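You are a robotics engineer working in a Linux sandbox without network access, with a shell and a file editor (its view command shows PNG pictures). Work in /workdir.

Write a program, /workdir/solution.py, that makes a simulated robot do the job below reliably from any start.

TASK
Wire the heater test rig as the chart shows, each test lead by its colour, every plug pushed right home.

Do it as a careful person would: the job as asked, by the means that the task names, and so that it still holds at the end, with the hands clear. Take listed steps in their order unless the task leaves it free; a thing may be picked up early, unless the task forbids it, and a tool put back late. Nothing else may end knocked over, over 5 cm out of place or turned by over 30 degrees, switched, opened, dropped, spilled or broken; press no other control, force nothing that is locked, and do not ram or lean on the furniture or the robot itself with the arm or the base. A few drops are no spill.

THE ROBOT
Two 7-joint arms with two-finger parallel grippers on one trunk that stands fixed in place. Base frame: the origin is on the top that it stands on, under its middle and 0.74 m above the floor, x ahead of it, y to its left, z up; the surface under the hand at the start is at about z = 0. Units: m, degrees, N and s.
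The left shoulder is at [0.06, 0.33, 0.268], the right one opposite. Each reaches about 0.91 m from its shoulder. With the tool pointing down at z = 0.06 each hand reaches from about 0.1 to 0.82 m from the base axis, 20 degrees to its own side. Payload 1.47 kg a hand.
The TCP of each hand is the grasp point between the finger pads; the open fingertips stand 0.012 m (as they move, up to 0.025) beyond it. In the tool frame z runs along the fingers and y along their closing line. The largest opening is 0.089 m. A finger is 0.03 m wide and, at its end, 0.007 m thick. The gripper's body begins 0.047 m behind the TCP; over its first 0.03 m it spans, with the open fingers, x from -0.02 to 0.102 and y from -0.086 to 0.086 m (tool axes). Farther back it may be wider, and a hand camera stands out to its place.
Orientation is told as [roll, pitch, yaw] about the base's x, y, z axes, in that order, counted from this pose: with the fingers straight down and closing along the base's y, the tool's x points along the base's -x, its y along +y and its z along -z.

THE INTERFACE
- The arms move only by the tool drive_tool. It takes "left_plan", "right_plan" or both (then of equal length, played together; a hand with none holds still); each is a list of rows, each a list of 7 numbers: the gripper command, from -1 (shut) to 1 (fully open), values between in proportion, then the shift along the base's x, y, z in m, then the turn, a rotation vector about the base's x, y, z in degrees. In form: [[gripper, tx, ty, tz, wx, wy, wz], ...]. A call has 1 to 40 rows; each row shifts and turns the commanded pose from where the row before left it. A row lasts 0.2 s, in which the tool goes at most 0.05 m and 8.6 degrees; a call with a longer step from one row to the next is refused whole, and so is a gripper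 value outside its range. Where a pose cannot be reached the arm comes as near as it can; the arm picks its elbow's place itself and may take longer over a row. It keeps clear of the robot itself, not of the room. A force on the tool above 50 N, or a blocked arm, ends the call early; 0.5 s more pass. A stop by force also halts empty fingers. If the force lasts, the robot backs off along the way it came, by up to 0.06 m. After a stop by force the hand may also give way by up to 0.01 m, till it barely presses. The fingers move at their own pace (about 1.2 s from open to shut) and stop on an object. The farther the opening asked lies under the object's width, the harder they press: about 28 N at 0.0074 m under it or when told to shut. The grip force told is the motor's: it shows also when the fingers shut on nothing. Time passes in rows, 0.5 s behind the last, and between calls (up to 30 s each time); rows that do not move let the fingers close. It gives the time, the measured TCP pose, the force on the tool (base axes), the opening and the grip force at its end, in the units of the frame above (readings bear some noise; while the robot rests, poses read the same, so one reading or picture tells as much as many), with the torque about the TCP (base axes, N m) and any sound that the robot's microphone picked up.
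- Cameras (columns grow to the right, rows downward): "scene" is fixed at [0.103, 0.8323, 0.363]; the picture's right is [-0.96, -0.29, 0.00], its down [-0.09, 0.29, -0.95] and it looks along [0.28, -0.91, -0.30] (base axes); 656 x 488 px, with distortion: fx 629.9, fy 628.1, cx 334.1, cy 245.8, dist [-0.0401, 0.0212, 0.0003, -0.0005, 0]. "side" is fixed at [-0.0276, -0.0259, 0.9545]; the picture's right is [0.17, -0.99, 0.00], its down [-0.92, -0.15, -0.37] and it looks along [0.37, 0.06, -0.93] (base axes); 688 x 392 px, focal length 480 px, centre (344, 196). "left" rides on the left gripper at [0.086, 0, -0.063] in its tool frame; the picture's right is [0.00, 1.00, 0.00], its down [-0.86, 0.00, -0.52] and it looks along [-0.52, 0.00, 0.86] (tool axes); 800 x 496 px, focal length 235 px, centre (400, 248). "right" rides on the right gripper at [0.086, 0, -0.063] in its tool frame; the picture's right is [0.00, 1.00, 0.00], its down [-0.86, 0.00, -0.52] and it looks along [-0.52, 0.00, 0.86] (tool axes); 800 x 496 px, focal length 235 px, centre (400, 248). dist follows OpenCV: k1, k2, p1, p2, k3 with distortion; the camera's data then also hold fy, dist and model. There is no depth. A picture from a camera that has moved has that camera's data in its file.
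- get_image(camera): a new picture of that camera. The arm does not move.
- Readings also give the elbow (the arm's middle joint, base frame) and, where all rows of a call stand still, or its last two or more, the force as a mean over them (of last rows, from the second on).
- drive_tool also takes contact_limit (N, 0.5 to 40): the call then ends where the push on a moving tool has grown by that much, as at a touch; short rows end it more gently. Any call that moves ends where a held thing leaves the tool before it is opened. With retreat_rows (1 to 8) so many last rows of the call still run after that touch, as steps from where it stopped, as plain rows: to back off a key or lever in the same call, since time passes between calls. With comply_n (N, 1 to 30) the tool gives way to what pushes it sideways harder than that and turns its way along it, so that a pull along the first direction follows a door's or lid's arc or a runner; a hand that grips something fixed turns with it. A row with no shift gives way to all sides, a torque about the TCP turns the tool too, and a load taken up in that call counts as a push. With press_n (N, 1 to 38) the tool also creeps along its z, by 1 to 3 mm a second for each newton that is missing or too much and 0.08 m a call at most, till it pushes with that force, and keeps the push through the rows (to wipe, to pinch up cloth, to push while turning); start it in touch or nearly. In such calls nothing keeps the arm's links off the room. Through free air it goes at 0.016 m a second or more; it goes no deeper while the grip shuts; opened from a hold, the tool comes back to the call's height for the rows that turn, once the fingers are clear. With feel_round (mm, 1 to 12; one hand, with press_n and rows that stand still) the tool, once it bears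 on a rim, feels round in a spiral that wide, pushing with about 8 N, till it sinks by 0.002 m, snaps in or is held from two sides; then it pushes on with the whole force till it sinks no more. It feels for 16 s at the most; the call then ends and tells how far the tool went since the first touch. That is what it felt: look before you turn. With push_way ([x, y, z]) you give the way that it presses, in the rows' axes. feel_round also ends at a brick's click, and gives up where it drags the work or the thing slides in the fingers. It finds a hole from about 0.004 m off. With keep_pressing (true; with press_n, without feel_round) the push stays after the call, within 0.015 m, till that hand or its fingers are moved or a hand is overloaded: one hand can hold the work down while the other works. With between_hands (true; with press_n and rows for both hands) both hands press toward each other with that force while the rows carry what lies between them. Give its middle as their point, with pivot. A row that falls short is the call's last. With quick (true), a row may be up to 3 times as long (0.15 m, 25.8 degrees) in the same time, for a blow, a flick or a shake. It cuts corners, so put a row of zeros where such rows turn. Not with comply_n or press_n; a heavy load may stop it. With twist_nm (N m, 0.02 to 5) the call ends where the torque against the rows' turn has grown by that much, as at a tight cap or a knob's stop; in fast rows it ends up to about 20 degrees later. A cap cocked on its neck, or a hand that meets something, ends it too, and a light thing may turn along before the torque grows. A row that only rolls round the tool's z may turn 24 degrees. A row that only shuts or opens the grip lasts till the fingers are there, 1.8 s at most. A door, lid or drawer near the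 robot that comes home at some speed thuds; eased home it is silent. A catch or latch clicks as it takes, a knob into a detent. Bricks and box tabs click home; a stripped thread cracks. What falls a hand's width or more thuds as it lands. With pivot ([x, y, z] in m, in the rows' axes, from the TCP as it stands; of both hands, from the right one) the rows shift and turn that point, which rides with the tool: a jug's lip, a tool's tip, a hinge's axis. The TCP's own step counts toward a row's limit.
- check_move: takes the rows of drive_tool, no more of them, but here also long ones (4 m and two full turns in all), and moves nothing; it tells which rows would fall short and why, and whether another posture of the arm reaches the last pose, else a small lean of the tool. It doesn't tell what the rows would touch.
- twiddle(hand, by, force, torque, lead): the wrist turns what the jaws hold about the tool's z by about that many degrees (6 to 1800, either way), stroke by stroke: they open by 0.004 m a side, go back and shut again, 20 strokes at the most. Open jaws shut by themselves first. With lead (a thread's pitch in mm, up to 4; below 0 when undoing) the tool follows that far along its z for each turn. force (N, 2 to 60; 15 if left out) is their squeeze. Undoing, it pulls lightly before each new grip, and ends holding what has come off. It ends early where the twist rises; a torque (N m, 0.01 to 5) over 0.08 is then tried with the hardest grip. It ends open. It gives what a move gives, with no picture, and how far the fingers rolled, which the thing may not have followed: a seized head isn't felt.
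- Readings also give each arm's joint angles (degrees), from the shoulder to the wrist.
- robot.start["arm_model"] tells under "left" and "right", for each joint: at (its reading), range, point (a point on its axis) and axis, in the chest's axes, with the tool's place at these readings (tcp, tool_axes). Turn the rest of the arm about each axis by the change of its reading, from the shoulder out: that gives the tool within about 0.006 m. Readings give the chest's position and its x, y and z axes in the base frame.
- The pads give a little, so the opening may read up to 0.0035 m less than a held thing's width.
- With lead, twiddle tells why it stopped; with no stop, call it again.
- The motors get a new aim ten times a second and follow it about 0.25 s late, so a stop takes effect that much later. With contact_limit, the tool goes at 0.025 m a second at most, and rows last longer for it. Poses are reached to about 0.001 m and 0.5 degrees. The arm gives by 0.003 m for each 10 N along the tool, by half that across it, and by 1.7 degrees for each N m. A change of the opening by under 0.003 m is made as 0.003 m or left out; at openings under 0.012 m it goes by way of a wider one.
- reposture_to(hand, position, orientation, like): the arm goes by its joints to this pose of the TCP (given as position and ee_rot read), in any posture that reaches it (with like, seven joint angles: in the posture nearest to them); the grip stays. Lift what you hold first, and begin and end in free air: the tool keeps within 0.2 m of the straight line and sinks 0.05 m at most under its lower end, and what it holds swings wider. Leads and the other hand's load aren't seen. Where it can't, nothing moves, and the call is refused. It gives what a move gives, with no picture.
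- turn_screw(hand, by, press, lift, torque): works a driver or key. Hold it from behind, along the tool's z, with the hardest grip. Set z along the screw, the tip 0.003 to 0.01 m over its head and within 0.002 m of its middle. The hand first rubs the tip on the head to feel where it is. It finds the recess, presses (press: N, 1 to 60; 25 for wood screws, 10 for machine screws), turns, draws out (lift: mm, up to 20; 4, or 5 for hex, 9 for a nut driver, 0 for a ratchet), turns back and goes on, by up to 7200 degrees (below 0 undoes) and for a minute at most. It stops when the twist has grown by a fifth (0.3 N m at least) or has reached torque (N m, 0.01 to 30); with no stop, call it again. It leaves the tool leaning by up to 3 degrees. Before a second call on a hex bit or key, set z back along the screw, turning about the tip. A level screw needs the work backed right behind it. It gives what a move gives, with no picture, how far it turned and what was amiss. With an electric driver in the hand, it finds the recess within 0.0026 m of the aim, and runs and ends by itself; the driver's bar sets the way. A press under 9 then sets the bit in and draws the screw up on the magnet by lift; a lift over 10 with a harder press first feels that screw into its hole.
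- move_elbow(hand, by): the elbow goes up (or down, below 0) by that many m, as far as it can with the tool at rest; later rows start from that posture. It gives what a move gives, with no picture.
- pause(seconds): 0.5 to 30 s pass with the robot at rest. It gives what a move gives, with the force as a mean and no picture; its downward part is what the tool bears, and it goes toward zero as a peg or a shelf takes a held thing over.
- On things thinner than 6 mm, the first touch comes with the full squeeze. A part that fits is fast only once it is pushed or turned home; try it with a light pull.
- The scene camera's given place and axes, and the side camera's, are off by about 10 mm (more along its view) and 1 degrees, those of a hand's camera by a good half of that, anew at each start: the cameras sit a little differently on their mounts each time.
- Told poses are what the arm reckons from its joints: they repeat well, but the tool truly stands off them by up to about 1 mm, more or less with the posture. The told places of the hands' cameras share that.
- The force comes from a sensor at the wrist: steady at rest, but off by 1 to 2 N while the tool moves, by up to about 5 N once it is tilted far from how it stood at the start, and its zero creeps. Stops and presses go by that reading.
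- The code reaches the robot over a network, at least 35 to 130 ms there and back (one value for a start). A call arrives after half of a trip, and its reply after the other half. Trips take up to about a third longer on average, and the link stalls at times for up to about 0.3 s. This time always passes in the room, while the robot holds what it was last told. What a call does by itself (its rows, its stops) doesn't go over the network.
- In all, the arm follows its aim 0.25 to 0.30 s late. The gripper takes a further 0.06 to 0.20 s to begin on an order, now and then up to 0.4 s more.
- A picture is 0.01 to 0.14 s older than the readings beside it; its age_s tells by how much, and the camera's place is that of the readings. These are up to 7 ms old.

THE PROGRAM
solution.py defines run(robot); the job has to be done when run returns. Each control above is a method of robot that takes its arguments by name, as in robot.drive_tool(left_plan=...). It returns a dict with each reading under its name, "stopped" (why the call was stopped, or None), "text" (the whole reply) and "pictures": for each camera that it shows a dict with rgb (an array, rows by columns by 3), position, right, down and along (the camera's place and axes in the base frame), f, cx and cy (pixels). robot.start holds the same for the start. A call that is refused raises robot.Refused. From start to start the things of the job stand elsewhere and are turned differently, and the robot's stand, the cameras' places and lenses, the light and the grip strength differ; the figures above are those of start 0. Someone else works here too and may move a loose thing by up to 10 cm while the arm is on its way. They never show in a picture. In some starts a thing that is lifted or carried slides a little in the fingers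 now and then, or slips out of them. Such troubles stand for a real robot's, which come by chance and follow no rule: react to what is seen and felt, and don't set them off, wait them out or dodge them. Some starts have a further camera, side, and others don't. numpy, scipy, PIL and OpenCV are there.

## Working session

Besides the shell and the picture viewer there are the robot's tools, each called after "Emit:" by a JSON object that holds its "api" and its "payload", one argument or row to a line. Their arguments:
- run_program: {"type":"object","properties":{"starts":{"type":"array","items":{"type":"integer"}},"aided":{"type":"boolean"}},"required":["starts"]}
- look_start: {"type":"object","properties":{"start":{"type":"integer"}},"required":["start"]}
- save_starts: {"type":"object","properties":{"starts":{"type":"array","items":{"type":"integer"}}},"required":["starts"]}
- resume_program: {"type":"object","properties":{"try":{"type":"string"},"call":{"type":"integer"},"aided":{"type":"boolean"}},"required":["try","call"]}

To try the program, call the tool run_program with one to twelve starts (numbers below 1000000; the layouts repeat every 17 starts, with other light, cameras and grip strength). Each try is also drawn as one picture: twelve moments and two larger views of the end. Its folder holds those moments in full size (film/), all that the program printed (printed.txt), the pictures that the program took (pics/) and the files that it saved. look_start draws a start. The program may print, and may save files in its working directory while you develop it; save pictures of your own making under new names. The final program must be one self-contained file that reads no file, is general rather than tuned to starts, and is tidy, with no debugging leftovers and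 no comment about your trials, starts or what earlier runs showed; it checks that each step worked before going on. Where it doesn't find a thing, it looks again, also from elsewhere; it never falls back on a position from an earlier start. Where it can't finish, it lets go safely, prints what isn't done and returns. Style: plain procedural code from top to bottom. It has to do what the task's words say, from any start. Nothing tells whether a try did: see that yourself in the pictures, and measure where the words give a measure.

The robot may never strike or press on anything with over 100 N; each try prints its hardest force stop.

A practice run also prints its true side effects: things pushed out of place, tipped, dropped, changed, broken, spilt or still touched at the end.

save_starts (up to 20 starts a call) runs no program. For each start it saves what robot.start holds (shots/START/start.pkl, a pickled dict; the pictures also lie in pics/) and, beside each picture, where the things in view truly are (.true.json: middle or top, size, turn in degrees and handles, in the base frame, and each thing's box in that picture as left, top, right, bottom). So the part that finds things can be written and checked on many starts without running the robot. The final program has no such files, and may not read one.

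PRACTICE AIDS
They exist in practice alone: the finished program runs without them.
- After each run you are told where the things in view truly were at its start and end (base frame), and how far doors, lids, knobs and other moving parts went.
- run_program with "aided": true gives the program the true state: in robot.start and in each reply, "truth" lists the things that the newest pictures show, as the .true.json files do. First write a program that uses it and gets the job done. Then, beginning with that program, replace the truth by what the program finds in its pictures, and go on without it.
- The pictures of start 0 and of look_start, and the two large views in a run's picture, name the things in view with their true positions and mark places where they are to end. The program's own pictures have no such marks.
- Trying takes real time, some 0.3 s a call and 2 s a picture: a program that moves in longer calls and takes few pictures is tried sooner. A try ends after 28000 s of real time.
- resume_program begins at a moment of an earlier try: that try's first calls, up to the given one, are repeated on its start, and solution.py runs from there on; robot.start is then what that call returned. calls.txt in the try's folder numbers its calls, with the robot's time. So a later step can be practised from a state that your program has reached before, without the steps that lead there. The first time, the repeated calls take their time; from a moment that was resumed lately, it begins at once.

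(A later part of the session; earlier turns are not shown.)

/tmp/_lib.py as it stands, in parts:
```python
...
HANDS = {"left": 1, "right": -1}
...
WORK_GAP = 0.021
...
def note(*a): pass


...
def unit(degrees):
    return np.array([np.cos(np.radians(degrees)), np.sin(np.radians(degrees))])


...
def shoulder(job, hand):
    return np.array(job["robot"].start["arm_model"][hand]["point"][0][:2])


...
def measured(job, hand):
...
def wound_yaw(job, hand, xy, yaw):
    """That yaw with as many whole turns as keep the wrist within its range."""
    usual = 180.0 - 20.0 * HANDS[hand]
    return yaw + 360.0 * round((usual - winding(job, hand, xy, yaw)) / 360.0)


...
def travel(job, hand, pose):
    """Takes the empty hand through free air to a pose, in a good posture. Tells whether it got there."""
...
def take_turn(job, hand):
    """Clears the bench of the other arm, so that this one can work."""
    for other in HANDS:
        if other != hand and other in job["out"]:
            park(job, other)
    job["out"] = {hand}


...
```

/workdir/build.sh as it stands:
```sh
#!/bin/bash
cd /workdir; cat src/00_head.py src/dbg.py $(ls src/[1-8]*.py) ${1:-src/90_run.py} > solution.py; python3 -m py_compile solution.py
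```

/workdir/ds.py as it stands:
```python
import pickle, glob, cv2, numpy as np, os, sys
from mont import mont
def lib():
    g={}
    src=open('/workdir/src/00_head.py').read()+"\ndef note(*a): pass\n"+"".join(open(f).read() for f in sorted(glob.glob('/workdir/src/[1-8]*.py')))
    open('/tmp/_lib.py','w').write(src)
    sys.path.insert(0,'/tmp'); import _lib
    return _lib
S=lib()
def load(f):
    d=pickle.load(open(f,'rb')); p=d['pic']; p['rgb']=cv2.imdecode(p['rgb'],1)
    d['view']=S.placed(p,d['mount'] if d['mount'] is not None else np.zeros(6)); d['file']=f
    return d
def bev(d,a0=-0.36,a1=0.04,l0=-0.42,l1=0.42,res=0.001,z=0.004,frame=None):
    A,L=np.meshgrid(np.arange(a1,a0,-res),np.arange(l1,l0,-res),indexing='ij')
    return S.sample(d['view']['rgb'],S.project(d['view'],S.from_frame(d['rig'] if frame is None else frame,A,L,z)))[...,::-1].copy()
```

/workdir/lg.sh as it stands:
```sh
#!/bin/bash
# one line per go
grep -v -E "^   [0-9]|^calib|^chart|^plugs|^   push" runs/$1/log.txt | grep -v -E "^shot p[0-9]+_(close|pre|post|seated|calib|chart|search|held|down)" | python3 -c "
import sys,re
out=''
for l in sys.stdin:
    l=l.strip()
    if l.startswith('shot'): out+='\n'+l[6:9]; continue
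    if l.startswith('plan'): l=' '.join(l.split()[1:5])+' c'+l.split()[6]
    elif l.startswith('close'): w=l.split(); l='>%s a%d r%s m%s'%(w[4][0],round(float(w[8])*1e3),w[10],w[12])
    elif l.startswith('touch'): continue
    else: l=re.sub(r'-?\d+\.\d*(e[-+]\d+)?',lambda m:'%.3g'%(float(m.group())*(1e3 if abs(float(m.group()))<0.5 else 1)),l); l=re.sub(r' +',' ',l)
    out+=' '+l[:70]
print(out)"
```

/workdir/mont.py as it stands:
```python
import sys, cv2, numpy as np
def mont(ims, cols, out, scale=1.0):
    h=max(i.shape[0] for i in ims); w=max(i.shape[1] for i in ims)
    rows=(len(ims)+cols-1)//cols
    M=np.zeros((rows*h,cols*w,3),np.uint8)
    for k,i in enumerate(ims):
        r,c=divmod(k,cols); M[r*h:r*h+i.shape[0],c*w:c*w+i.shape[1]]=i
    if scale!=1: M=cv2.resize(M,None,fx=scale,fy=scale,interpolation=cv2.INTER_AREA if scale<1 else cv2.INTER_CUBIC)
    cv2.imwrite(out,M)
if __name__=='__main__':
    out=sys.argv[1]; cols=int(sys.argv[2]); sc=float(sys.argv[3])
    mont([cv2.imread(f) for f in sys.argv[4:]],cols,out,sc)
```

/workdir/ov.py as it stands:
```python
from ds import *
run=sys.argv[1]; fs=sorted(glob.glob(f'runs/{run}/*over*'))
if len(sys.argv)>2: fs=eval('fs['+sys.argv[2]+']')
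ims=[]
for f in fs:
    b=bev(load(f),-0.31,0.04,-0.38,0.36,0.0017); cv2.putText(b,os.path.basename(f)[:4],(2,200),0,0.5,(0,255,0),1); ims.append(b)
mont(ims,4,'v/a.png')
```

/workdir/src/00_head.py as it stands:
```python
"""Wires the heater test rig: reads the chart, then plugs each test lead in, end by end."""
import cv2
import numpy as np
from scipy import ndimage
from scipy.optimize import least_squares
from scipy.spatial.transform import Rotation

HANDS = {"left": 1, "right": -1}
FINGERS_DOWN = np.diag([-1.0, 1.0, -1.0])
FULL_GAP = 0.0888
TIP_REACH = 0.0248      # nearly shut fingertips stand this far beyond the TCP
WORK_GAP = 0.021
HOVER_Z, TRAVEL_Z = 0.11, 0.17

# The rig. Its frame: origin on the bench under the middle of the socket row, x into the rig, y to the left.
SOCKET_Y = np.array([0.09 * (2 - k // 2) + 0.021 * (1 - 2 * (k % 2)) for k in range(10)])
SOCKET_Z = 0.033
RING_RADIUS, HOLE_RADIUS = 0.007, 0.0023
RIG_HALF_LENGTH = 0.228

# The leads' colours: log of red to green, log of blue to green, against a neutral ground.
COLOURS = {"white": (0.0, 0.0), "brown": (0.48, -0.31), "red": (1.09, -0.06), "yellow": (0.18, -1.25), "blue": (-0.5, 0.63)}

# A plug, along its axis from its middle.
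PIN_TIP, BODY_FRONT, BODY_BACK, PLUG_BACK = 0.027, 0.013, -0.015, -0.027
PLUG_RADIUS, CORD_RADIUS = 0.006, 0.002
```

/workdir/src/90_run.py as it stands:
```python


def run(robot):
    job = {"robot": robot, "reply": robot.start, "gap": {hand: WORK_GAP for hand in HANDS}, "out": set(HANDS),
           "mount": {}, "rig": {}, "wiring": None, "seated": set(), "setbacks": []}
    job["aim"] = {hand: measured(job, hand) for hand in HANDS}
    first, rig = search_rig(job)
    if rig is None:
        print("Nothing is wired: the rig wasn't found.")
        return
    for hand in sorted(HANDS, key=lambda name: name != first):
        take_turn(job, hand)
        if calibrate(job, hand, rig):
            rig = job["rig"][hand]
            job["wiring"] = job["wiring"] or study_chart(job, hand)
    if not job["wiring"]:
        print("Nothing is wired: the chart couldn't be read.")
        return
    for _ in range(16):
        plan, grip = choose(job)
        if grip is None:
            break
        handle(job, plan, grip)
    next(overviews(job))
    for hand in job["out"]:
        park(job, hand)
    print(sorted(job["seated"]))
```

View /workdir/v/b.png

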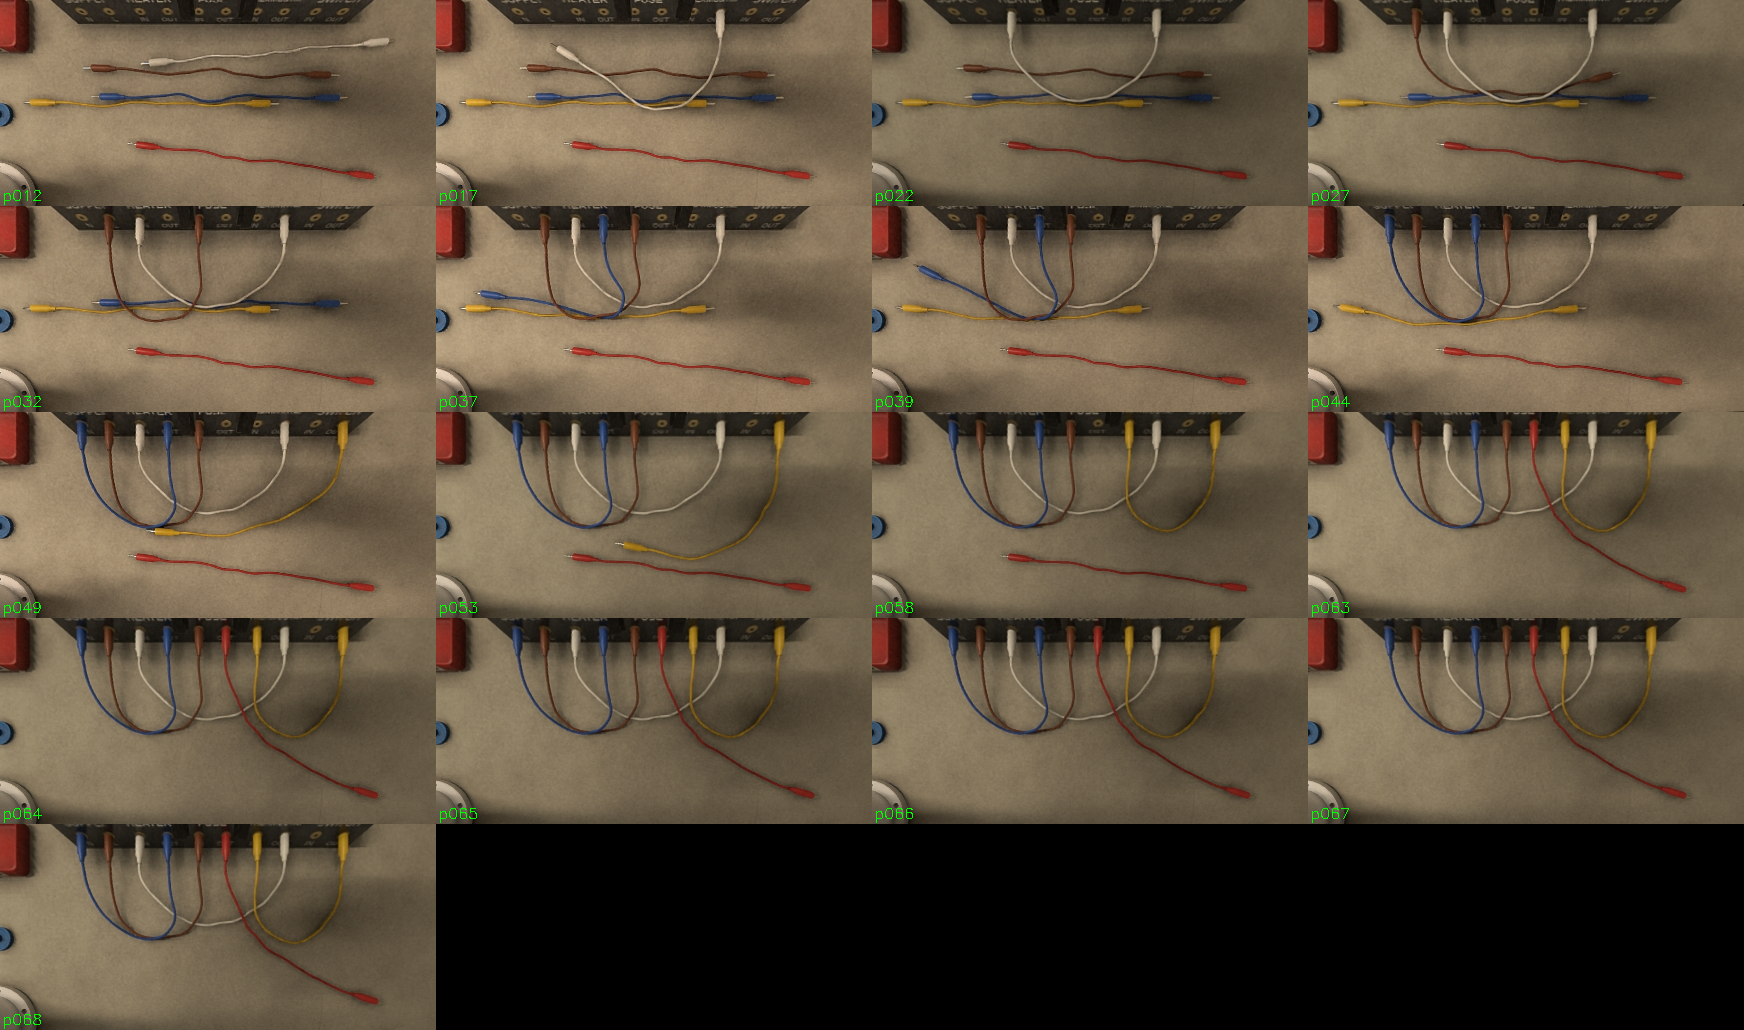

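View /workdir/v/a.png

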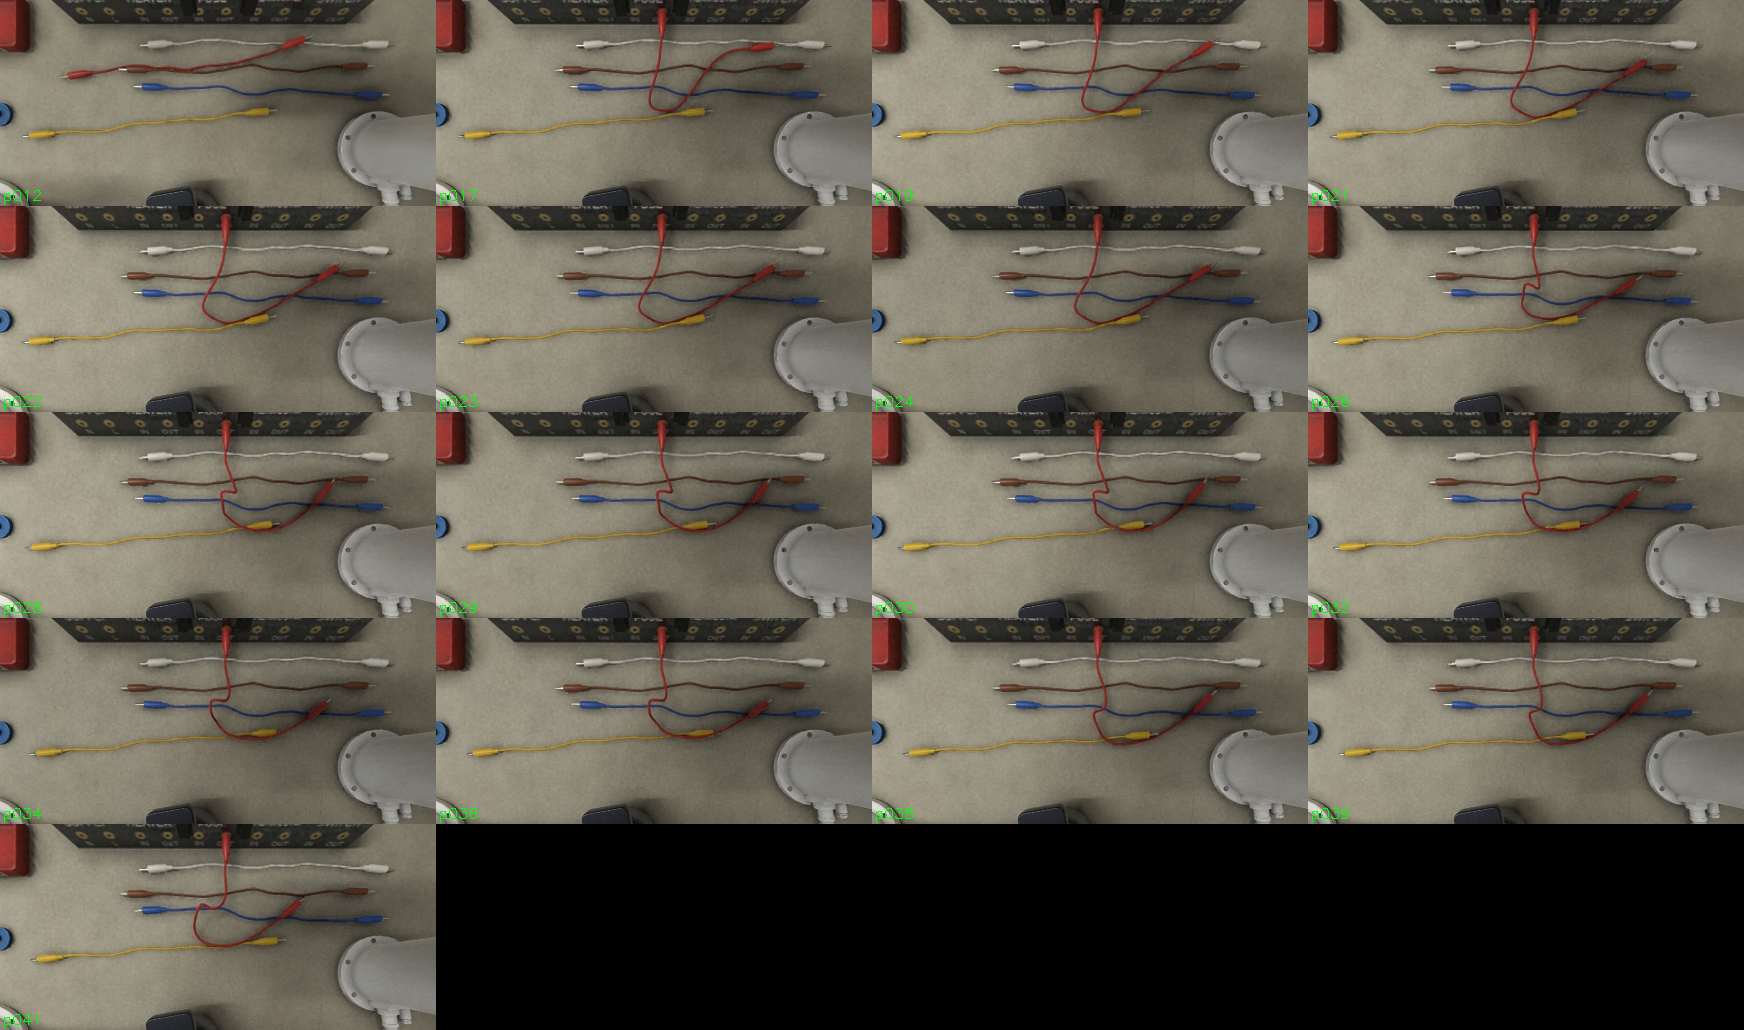

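```bash
cd /workdir && python3 ov.py 007_start11 && cp v/a.png v/b.png && python3 ov.py 007_start15 && ./lg.sh 007_start11 | cut -c1-150;  ./lg.sh 007_start15 | cut -c1-150
```

```text
012 white 2 left direct c0.48 >d a-8 r-4 m0.04 took 11.6 4.3 lay down [-180 72 89.6]
014 brown 4 right direct c0.00 >r a-20 r0 m0.12 took 11.6 3.1 lay down [-151 -160 272]
016 red 8 right direct c0.06 >d a-8 r0 m0.00 took 11.6 1.3 depth 12.7 off [-0.1 1 ] depth 17.2 off [-0.1 -0.9] seated 8 [ 0.958 -2.1]
021 red 5 right relay c3.00 >r a-8 r0 m0.00 took 11.6 1 lay down [-223 52 104]
023 red 5 left direct c0.29 >d a-8 r0 m0.00 took 11.6 0 depth 11.2 off [-0.8 0.3] depth 16.6 off [-0.6 -1 ] seated 5 [ 0.947 -1.8]
028 brown 4 right direct c0.19 >d a-8 r0 m0.12 took 11.6 0 depth 10.6 off [-0.4 0.6] depth 15 off [-0.2 -0.7] seated 4 [ 0.876 -1.2]
033 brown 1 right relay c3.56 >r a-68 r0 m0.24 >r a-138 r0 m0.00
037 brown 1 left direct c0.66 >r a-68 r0 m0.20 >r a-138 r0 m0.00
041 brown 1 left relay c6.80
043 brown 1 right relay c4.20
045
046 brown 1 left direct c0.00
048
049
050 brown 1 left relay c9.20
052
053
054
055 brown 1 left relay c8.00
057
058
059
060
061 blue 0 left direct c0.26 >d a-8 r0 m0.00 took 11.6 0 depth 12.3 off [0.1 0.1] depth 17.9 off [-0.2 -2.2] seated 0 [ 0.927 -0.5]
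066 blue 3 left relay c3.60 >r a-24 r0 m0.00 took 11.6 0 lay down [-189 -17 74.9]
068 brown 1 left direct c0.62 >d a-4 r0 m0.00 took 11.6 0.9 depth 14.2 off [0.1 0.7] depth 14.2 off [0.1 0.6] seated 1 [0.905 2.4]
073
 refused it found no way there; nothing moved refused it found no way there; nothing moved refused it found no way there; nothing moved refused it fou
012 yellow 6 right direct c0.05 >d a-8 r0 m0.00 took 11.6 0 depth 16.3 off [-2 2.4] depth 19.1 off [-2.1 1.8] seated 6 [ 0.927 -6.1]
017 yellow 9 right relay c3.24 >r a-20 r0 m0.00 took 11.9 2.1 lay down [ -253 -205 -50.8]
019 yellow 9 right relay c3.00 >r a-8 r0 m0.00 took 12.5 0 lay down [ -246 -255 137]
021 yellow 9 right direct c0.00 >d a-8 r0 m0.00 took 12.5 2.8 lay down [ -245 -213 -55.2]
023 yellow 9 right direct c0.00 >d a-8 r0 m0.00 took 12.5 2.1 lay down [ -246 -254 -46.5]
025 yellow 9 right direct c0.00 >d a-8 r0 m0.00 took 12.5 2.7 lay down [ -245 -214 -54.2]
027 yellow 9 right direct c0.00 >d a-8 r0 m0.00 took 12.5 2.2 lay down [ -246 -254 -45.3]
029 yellow 9 right direct c0.00 >d a-8 r0 m0.00 took 12.5 2.5 lay down [ -245 -214 -52.7]
031 yellow 9 right direct c0.00 >d a-8 r0 m0.00 took 12.5 2.3 lay down [ -246 -254 -44.4 ]
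033 yellow 9 right direct c0.00 >d a-8 r0 m0.00 took 12.5 2.8 lay down [ -245 -214 -52]
035 yellow 9 right direct c0.00 >d a-8 r0 m0.00 took 12.5 2.4 lay down [ -246 -255 -43 ]
037 yellow 9 right direct c0.00 >d a-8 r0 m0.00 took 12.5 2.7 lay down [ -245 -214 -50]
039 yellow 9 right direct c0.00 >d a-8 r0 m0.00 took 12.5 2.3 lay down [ -246 -255 -43]
041 yellow 9 right direct c0.00 >d a-8 r0 m0.00 took 12.5 2.6 lay down [ -245 -214 -50.6]
043 yellow 9 right direct c0.00 >d a-8 r0 m0.00 took 12.5 0 depth 15.1 off [-1.9 -1.6] depth 17.4 off [-2.3 -3.2] seated 9 [ 0.917 -4.3]
048 blue 0 left direct c0.08 >d a-8 r0 m0.00 took 11.6 0 depth 13 off [-0 0.4] depth 13.5 off [0.1 0.5] seated 0 [0.959 2 ]
053
```

View /workdir/v/b.png

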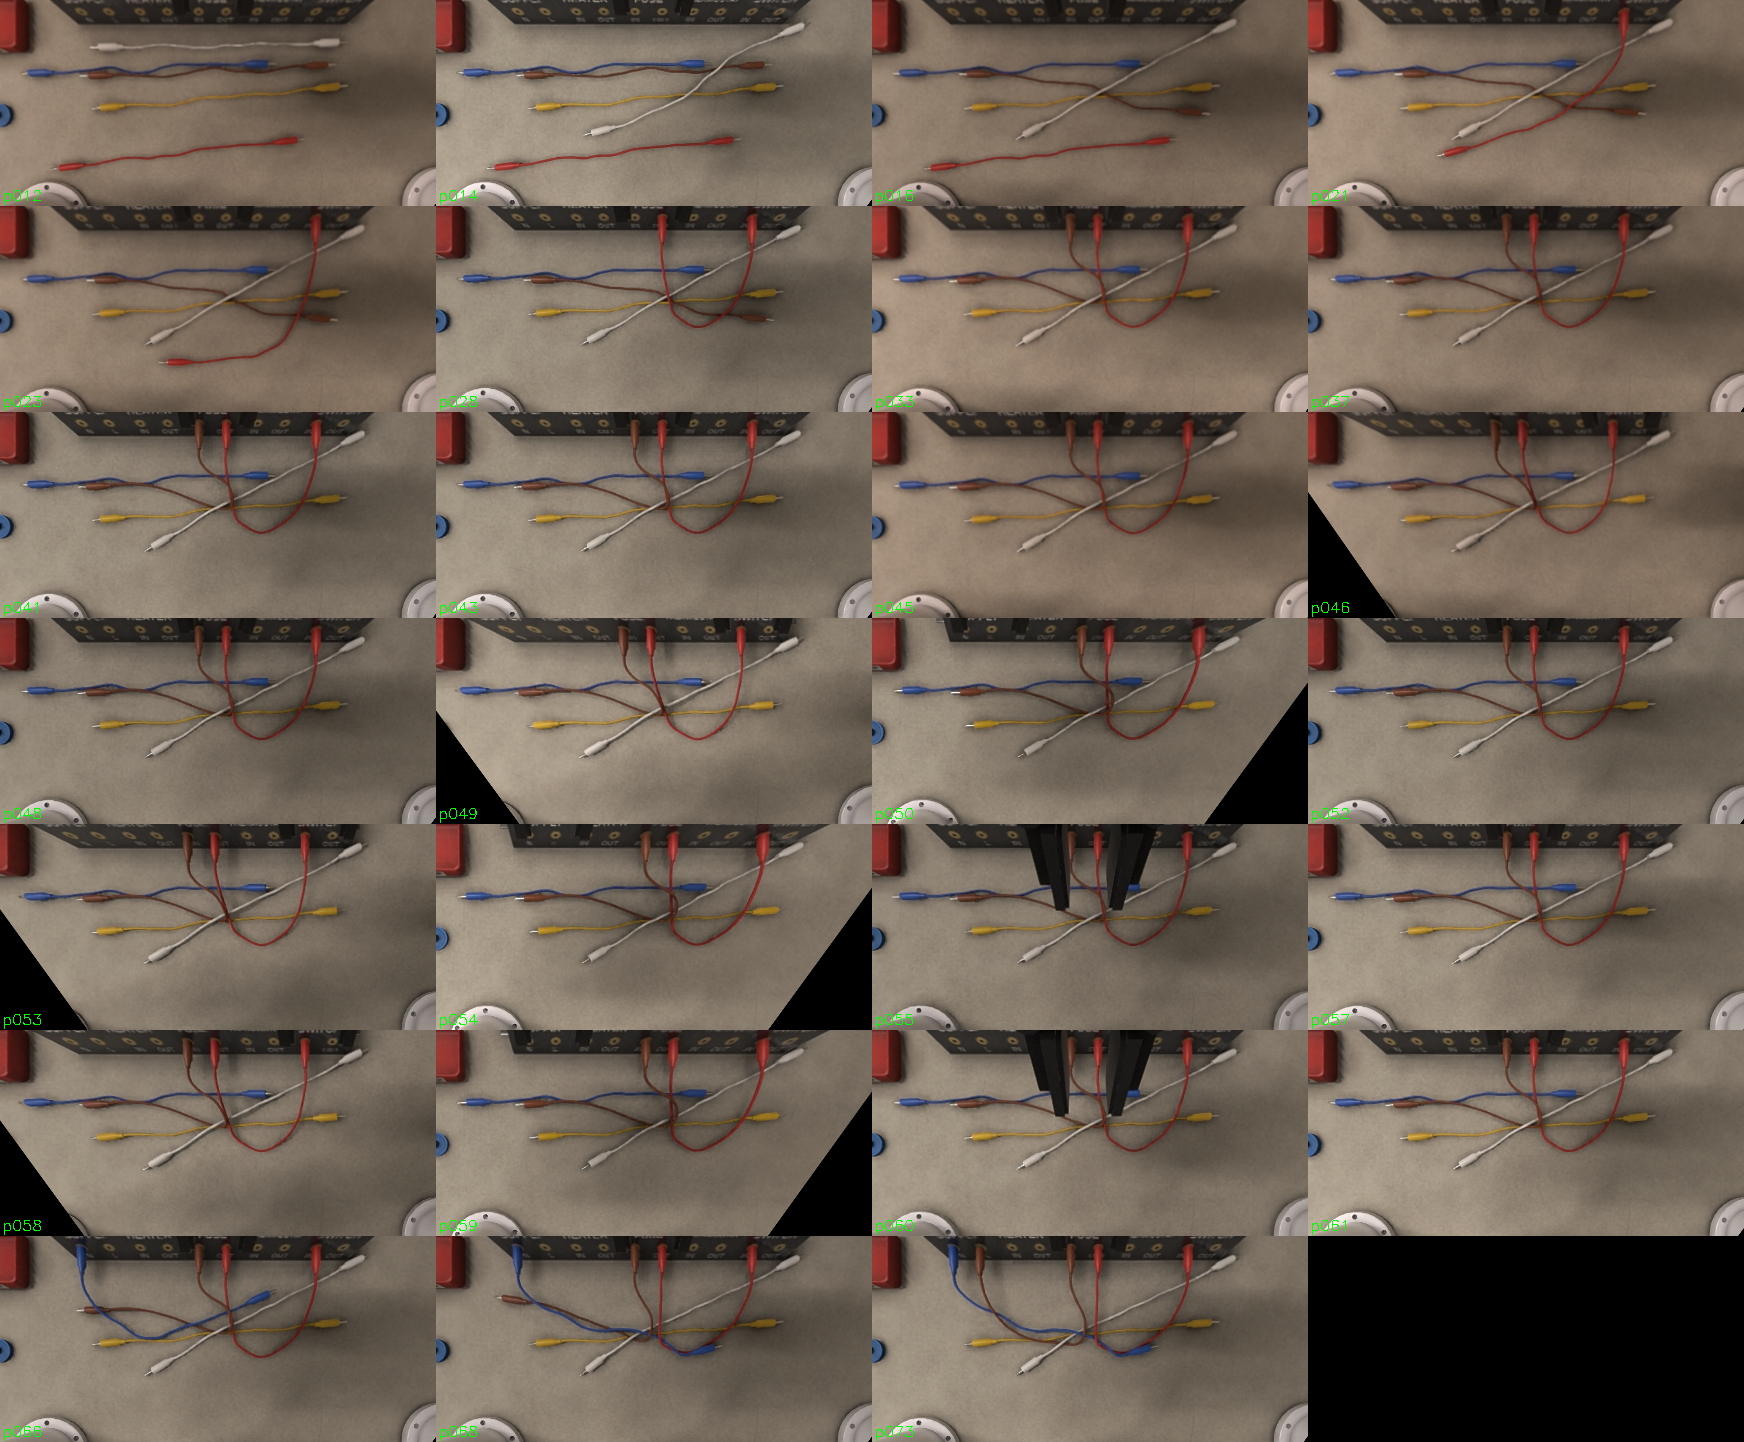

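View /workdir/v/a.png

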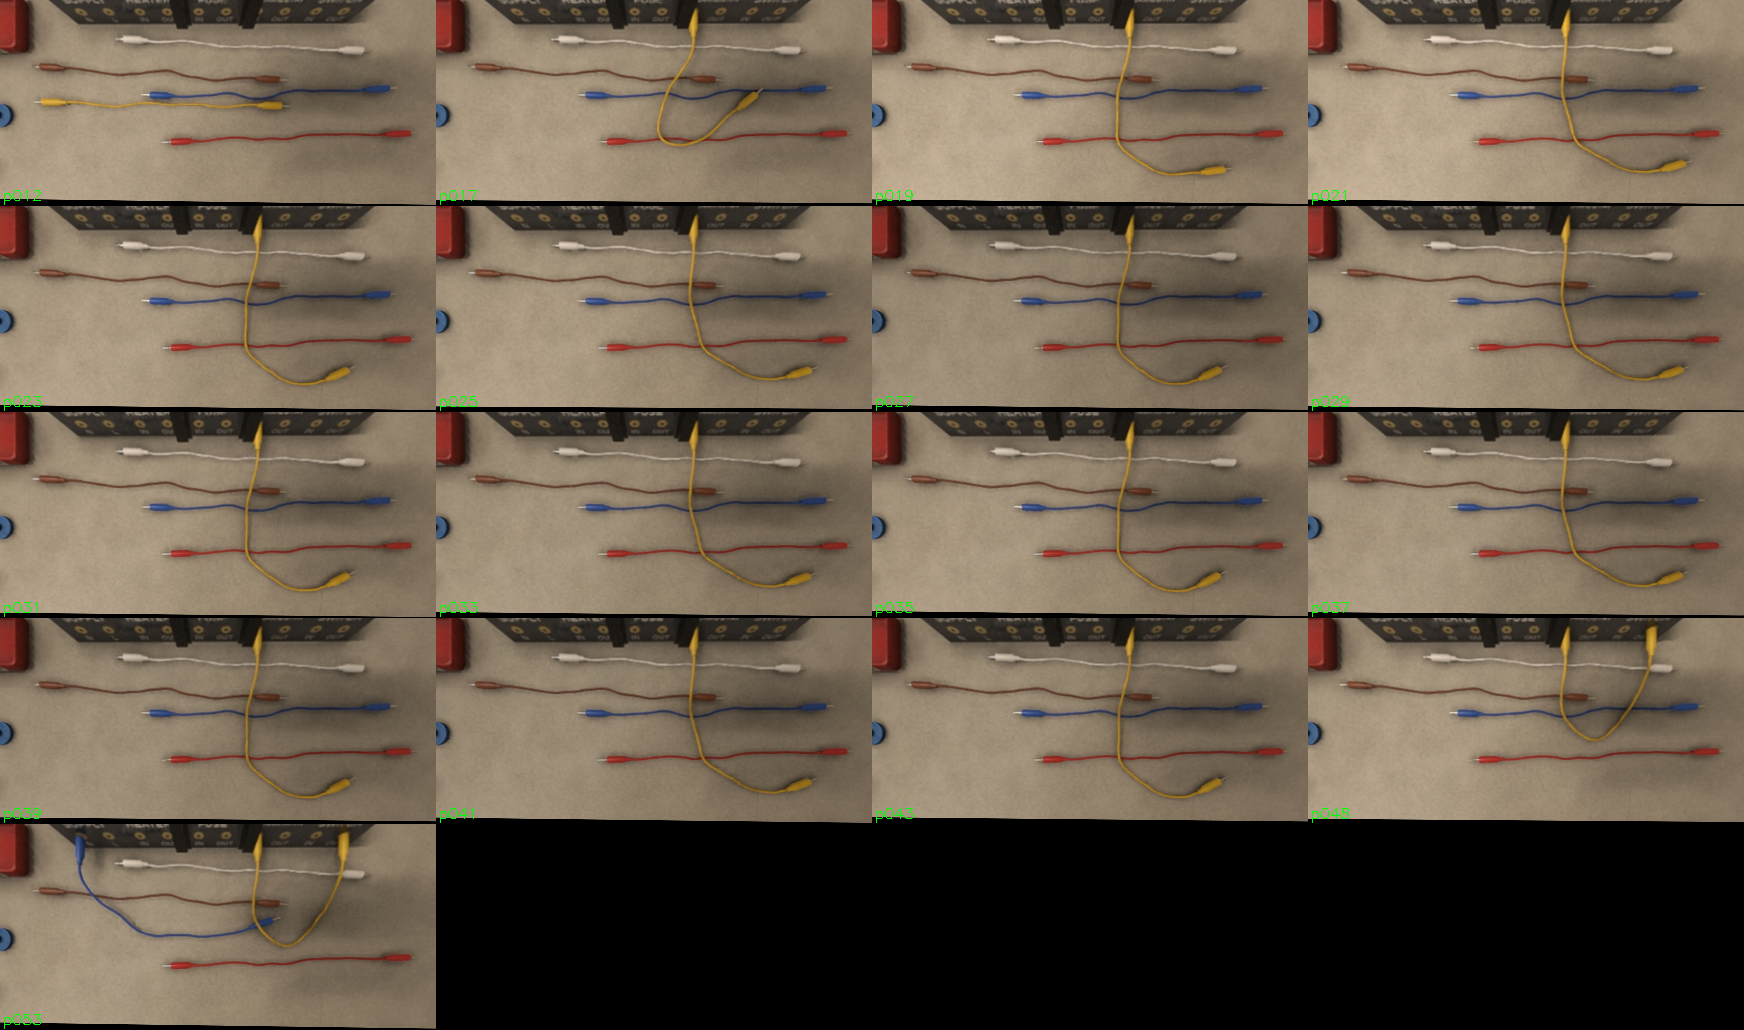

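```bash
cd /workdir && head -50 runs/007_start8/calls.txt | tail -14 | cut -c1-150; cat > src/x_probe.py <<'EOF'

def run(robot):
    job = {"robot": robot, "reply": robot.pause(seconds=0.5), "gap": {hand: WORK_GAP for hand in HANDS}, "out": set(HANDS),
           "mount": {}, "rig": {}, "wiring": None, "seated": set(), "setbacks": []}
    job["aim"] = {hand: measured(job, hand) for hand in HANDS}
    rig=np.array([.318,-.095,-10])
    sh=shoulder(job,"right")
    for hand in ("right","left"):
        take_turn(job,hand)
        for b in (12,45):
          for rel in (0,-22,-60,-100,90,160):
            xy=sh+0.27*unit(b)
            yaw=wound_yaw(job,hand,xy,b+rel)
            ok=travel(job,hand,[*xy,0.17,yaw,0,0])
            for z in (0.17,0.11,0.052,0.025):
                rows=[[-0.55,0,0,z-0.17,0,0,0]]+[[-0.55,*(-0.005*unit(b)).tolist(),0,0,0,0]]*30
                r=robot.check_move(**{hand+"_plan":rows})
                note("PROBE",hand,b,rel,z,ok,r["text"].replace("\n"," | ")[:400])
EOF
./build.sh src/x_probe.py
```

```text
37 45.9 s pause
38 46.0 s get_image
39 49.7 s drive_tool
40 50.8 s pause
41 50.9 s get_image
42 52.4 s drive_tool
43 53.5 s pause
44 53.6 s get_image
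45 56.0 s reposture_to
46 56.9 s drive_tool
47 58.0 s pause
48 58.1 s get_image
49 61.1 s reposture_to
50 62.0 s drive_tool
```

Emit:
{"api": "run_program", "payload": {
  "starts": [8],
  "aided": true
}}

```text
start 8: the program ran to its end; ended at 107 s after 149 calls; force stops 0; side effects: none; picture: runs/011_start8/film.png
truly, at the start (base frame, m): white test lead middle [0.269, -0.18, 0.003]; white banana plug middle [0.298, 0.007, 0.006], turned 126.0 degrees; white banana plug middle [0.232, -0.365, 0.006], turned 171.0 degrees; brown test lead middle [0.231, -0.138, 0.003]; brown banana plug middle [0.263, 0.048, 0.006], turned -6.0 degrees; brown banana plug middle [0.202, -0.325, 0.006], turned 30.0 degrees; blue test lead middle [0.191, -0.156, 0.003]; blue banana plug middle [0.23, 0.029, 0.006], turned 36.0 degrees; blue banana plug middle [0.151, -0.341, 0.006], turned 127.0 degrees; yellow test lead middle [0.169, 0.038, 0.003]; yellow banana plug middle [0.183, 0.227, 0.006], turned 153.0 degrees; yellow banana plug middle [0.156, -0.15, 0.006], turned 21.0 degrees; red test lead middle [0.257, -0.04, 0.003]; red banana plug middle [0.271, 0.147, 0.006], turned 1.0 degrees; red banana plug middle [0.259, -0.227, 0.01], turned 174.0 degrees; wiring chart middle [0.523, -0.131, 0.133], turned -100.0 degrees
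truly, at the end (base frame, m): white test lead middle [0.269, -0.18, 0.003]; white banana plug middle [0.298, 0.007, 0.006], turned 126.0 degrees; white banana plug middle [0.232, -0.365, 0.006], turned 171.0 degrees; brown test lead middle [0.231, -0.138, 0.003]; brown banana plug middle [0.263, 0.048, 0.006], turned -6.0 degrees; brown banana plug middle [0.202, -0.325, 0.006], turned 30.0 degrees; blue test lead middle [0.191, -0.156, 0.003]; blue banana plug middle [0.23, 0.029, 0.006], turned 36.0 degrees; blue banana plug middle [0.151, -0.341, 0.006], turned 127.0 degrees; yellow test lead middle [0.169, 0.038, 0.003]; yellow banana plug middle [0.183, 0.227, 0.006], turned 153.0 degrees; yellow banana plug middle [0.156, -0.15, 0.006], turned 21.0 degrees; red test lead middle [0.257, -0.04, 0.003]; red banana plug middle [0.271, 0.147, 0.006], turned 1.0 degrees; red banana plug middle [0.259, -0.227, 0.01], turned 174.0 degrees; wiring chart middle [0.523, -0.131, 0.133], turned -100.0 degrees
```

```bash
cd /workdir && grep PROBE runs/011_start8/log.txt | sed -n '1p;4p;50p;52p' ; grep PROBE runs/011_start8/log.txt | cut -d' ' -f7- | sed -E 's/[0-9.]+/N/g' | sort | uniq -c | sort -rn | head -8 | cut -c1-400
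```

```text
PROBE right 12 0 0.17 True right hand would fall short: row 19, 20, 21, 22, 23, 24, 25, 26, 27, 28, 29, 30, 31 (row 19: the arm would meet the robot's body; short by 0.004 m and 0.0 degrees; no clear posture reaches the last pose from here; it does with the tool turned by [-6.0, 29.0, 0.0] degrees about the base axes)
PROBE right 12 0 0.025 True right hand would fall short: row 19, 20, 21, 22, 23, 24, 25, 26, 27, 28, 29, 30, 31 (row 19: the arm would meet the robot's body; short by 0.004 m and 0.0 degrees; no clear posture reaches the last pose from here)
PROBE left 12 0 0.11 True left hand would fall short: row 21, 22, 23, 24, 25, 26, 27, 28, 29, 30, 31 (row 21: the arm would meet the other arm; short by 0.004 m and 0.0 degrees; no clear posture reaches the last pose from here)
PROBE left 12 0 0.025 True left hand would fall short: row 20, 21, 22, 23, 24, 25, 26, 27, 28, 29, 30, 31 (row 20: the arm would meet the robot's body; short by 0.006 m and 0.0 degrees; no clear posture reaches the last pose from here)
      7 right hand would fall short: row N, N, N, N, N, N, N, N, N, N, N, N (row N: the arm would meet the robot's body; short by N m and N degrees; no clear posture reaches the last pose from here; it does with the tool turned by [-N, N, N] degrees about the base axes)
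      6 left hand would fall short: row N, N, N, N, N, N, N, N, N, N, N (row N: the arm would meet the other arm; short by N m and N degrees; no clear posture reaches the last pose from here; it does with the tool turned by [-N, N, N] degrees about the base axes)
      6 left hand would fall short: row N, N, N, N, N, N, N, N, N, N (row N: the arm would meet the other arm; short by N m and N degrees; no clear posture reaches the last pose from here; it does with the tool turned by [-N, N, N] degrees about the base axes)
      4 right hand would fall short: row N, N, N, N, N, N, N, N, N, N (row N: joint N, N at its end (N is at the shoulder); short by N m and N degrees; no clear posture reaches the last pose from here; it does with the tool turned by [-N, N, N] degrees about the base axes)
      4 right hand would fall short: row N, N, N, N, N, N, N, N, N (row N: joint N, N at its end (N is at the shoulder); short by N m and N degrees; no clear posture reaches the last pose from here; it does with the tool turned by [-N, N, N] degrees about the base axes)
      4 right hand would fall short: row N, N (row N: joint N, N at its end (N is at the shoulder); short by N m and N degrees; no clear posture reaches the last pose from here; it does with the tool turned by [-N, N, N] degrees about the base axes)
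      4 right hand would fall short: row N (row N: the arm would meet the robot's body; short by N m and N degrees; no clear posture reaches the last pose from here; it does with the tool turned by [-N, N, N] degrees about the base axes)
      3 right hand would fall short: row N, N, N, N, N, N, N, N, N, N, N, N, N (row N: the arm would meet the robot's body; short by N m and N degrees; no clear posture reaches the last pose from here; it does with the tool turned by [-N, N, N] degrees about the base axes)
```

```bash
cd /workdir && grep PROBE runs/011_start8/log.txt | python3 -c "
import sys,re
last=None
for l in sys.stdin:
    w=l.split(); m=re.search(r'\(row (\d+): ([^;]*)',l)
    if w[1:4]!=last: print('\n',w[1:4],w[5],end=' '); last=w[1:4]
    print('z',w[4],'ok' if not m else '%.3f %s'%(0.27-0.005*(int(m.group(1))-1),m.group(2).replace('the arm would meet ','')[:12]),end=' | ')
"
```

```text
 ['right', '12', '0'] True z 0.17 0.180 the robot's  | z 0.11 0.175 the robot's  | z 0.052 0.175 the robot's  | z 0.025 0.180 the robot's  | 
 ['right', '12', '-22'] True z 0.17 0.155 the robot's  | z 0.11 0.160 joint 4, 7 a | z 0.052 0.165 joint 4 at i | z 0.025 0.175 the robot's  | 
 ['right', '12', '-60'] True z 0.17 0.120 the robot's  | z 0.11 0.125 joint 2, 4 a | z 0.052 0.165 joint 4 at i | z 0.025 0.175 the robot's  | 
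 ['right', '12', '-100'] True z 0.17 0.120 the robot's  | z 0.11 0.130 the robot's  | z 0.052 0.165 joint 2, 4 a | z 0.025 0.175 the robot's  | 
 ['right', '12', '90'] True z 0.17 0.125 the robot's  | z 0.11 0.130 the robot's  | z 0.052 0.160 joint 2, 4 a | z 0.025 0.175 the robot's  | 
 ['right', '12', '160'] True z 0.17 0.120 the robot's  | z 0.11 0.125 joint 2, 4 a | z 0.052 0.165 joint 2, 4 a | z 0.025 0.175 the robot's  | 
 ['right', '45', '0'] True z 0.17 0.180 the robot's  | z 0.11 0.170 the robot's  | z 0.052 0.170 the robot's  | z 0.025 0.175 the robot's  | 
 ['right', '45', '-22'] True z 0.17 0.155 the robot's  | z 0.11 0.160 joint 4, 7 a | z 0.052 0.165 joint 2, 4 a | z 0.025 0.175 the robot's  | 
 ['right', '45', '-60'] True z 0.17 ok | z 0.11 0.125 joint 2, 4 a | z 0.052 0.165 joint 2, 4 a | z 0.025 0.180 the robot's  | 
 ['right', '45', '-100'] True z 0.17 0.120 the robot's  | z 0.11 0.125 joint 2, 4 a | z 0.052 0.165 joint 2, 4 a | z 0.025 0.185 the robot's  | 
 ['right', '45', '90'] True z 0.17 0.125 the robot's  | z 0.11 0.125 joint 2, 4 a | z 0.052 0.160 joint 2, 4 a | z 0.025 0.170 joint 4 at i | 
 ['right', '45', '160'] True z 0.17 ok | z 0.11 0.125 joint 2, 4 a | z 0.052 0.160 joint 2, 4 a | z 0.025 0.185 the robot's  | 
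 ['left', '12', '0'] True z 0.17 0.195 the other ar | z 0.11 0.170 the other ar | z 0.052 0.175 the robot's  | z 0.025 0.175 the robot's  | 
 ['left', '12', '-22'] True z 0.17 0.210 the other ar | z 0.11 0.155 the other ar | z 0.052 0.165 the other ar | z 0.025 0.170 the other ar | 
 ['left', '12', '-60'] True z 0.17 0.165 the other ar | z 0.11 0.130 the other ar | z 0.052 0.135 the other ar | z 0.025 0.135 the other ar | 
 ['left', '12', '-100'] True z 0.17 0.145 the other ar | z 0.11 0.150 the other ar | z 0.052 0.160 the other ar | z 0.025 0.160 the other ar | 
 ['left', '12', '90'] True z 0.17 0.140 the other ar | z 0.11 0.145 the other ar | z 0.052 0.140 the robot's  | z 0.025 0.145 the robot's  | 
 ['left', '12', '160'] True z 0.17 0.150 the other ar | z 0.11 0.140 the other ar | z 0.052 0.135 the other ar | z 0.025 0.135 the other ar | 
 ['left', '45', '0'] True z 0.17 0.240 the other ar | z 0.11 0.170 the other ar | z 0.052 0.170 the other ar | z 0.025 0.170 the other ar | 
 ['left', '45', '-22'] True z 0.17 0.235 the other ar | z 0.11 0.170 the other ar | z 0.052 0.170 the other ar | z 0.025 0.170 the other ar | 
 ['left', '45', '-60'] True z 0.17 0.180 the other ar | z 0.11 0.175 the other ar | z 0.052 0.170 the other ar | z 0.025 0.170 the other ar | 
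 ['left', '45', '-100'] True z 0.17 0.180 the other ar | z 0.11 0.175 the other ar | z 0.052 0.165 the other ar | z 0.025 0.165 the other ar | 
 ['left', '45', '90'] True z 0.17 0.180 the other ar | z 0.11 0.185 the other ar | z 0.052 0.165 the other ar | z 0.025 0.170 the other ar | 
 ['left', '45', '160'] True z 0.17 0.190 the other ar | z 0.11 0.175 the other ar | z 0.052 0.165 the other ar | z 0.025 0.165 the other ar | 
```

```bash
cd /workdir && cat t_plug.py; ls runs/006_start6 | head -40 | tr '\n' ' '; cat > t_g.py <<'EOF'
from ds import *
ims=[]
for f in ['007_start11/p033','007_start2/p049','006_start6/p012','006_start10/p012']:
    d=load(glob.glob('runs/'+f+'*')[0])
    b=bev(d,-0.44,0.12,-0.55,0.55,0.002); im=cv2.GaussianBlur(b[...,::-1].astype(np.float32),(0,0),0.7)
    L=np.log(im+6); r=L[...,0]-L[...,1]; bl=L[...,2]-L[...,1]; ok=im.sum(-1)>30
    r-=np.median(r[ok]); bl-=np.median(bl[ok])
    g=lambda x:cv2.cvtColor(np.clip(128+x*600,0,255).astype(np.uint8),cv2.COLOR_GRAY2BGR)
    ims+=[b,g(r),g(bl-r)]
mont(ims,3,'v/a.png')
EOF
python3 t_g.py
```

```text
from ds import *
import time
from collections import defaultdict
R=defaultdict(list); Q=defaultdict(list); t0=time.time(); n=0
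for f in sorted(glob.glob('runs/006_*/*over*')+glob.glob('runs/006_*/*close*')):
    d=load(f); close='close' in f; p=d['pose']; n+=1
    if close: plan=S.plan_view(d['view'],[*(p[:2]-0.03*S.unit(p[3])),p[3]],0.18,0.14,0.0005)
    else: plan=S.plan_view(d['view'],[*S.from_frame(d['rig'],-0.15,0)[:2],d['rig'][2]],0.46,0.96,0.001)
    for col in ([f.split('_')[-1][:-4]] if close else S.COLOURS):
        T=[np.array(t['centre']) for t in d['truth'] if t['name']==col+' banana plug']
        got=set()
        for pl,sc in S.find_plugs(plan,col):
            a,l=S.into_frame(d['rig'],pl)
            if a>-0.004 and abs(l)<0.26: continue
            k=[i for i,t in enumerate(T) if np.linalg.norm(t[:2]-pl[:2])<0.011]
            if k:
                got.add(k[0]); e=S.into_frame(pl,T[k[0]]); hd=S.wrap(pl[2]-(p[3] if close else S.bearing(T[k[0]]-T[k[0]-1]))) if close or len(T)==2 else 0
                R[col,close].append([sc,e[0]*1e3,e[1]*1e3,hd]); Q[f.split("/")[1],d["hand"],close].append([e[0]*1e3,e[1]*1e3])
            elif sc>0.78: print('false',f[9:],col,round(sc,2),np.round([a,l],3))
        for i,t in enumerate(T):
            if i not in got and (not close or np.linalg.norm(t[:2]-p[:2])<0.02): print('missed',f[9:],col,np.round(S.into_frame(d['rig'],t),3))
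np.set_printoptions(precision=2,suppress=True,linewidth=200)
for k in sorted(R): print(k,len(R[k]),*np.percentile(R[k],[0,5,50,100],axis=0).T)
print((time.time()-t0)/n)
for k in sorted(Q):
    if k[2]: print(k,len(Q[k]),np.mean(Q[k],0),np.std(Q[k],0))
calls.txt film.png log.txt p000_search.pkl p001_calib.pkl p002_calib.pkl p003_calib.pkl p004_calib.pkl p005_calib.pkl p006_chart.pkl p007_over.pkl p008_over.pkl p009_close_white.pkl p010_close_brown.pkl p011_close_blue.pkl p012_calib.pkl p013_calib.pkl p014_calib.pkl p015_calib.pkl p016_calib.pkl p017_chart.pkl p018_over.pkl p019_over.pkl p020_close_white.pkl p021_close_yellow.pkl printed.txt solution.py Traceback (most recent call last):
  File "/workdir/t_g.py", line 5, in <module>
    b=bev(d,-0.44,0.12,-0.55,0.55,0.002); im=cv2.GaussianBlur(b[...,::-1].astype(np.float32),(0,0),0.7)
  File "/workdir/ds.py", line 16, in bev
    return S.sample(d['view']['rgb'],S.project(d['view'],S.from_frame(d['rig'] if frame is None else frame,A,L,z)))[...,::-1].copy()
                                                         ~~~~~~~~~~~~^^^^^^^^^^^^^^^^^^^^^^^^^^^^^^^^^^^^^^^^^^^^
  File "/tmp/_lib.py", line 222, in from_frame
    c, s = unit(frame[2])
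                ~~~~~^^^
TypeError: 'NoneType' object is not subscriptable
```

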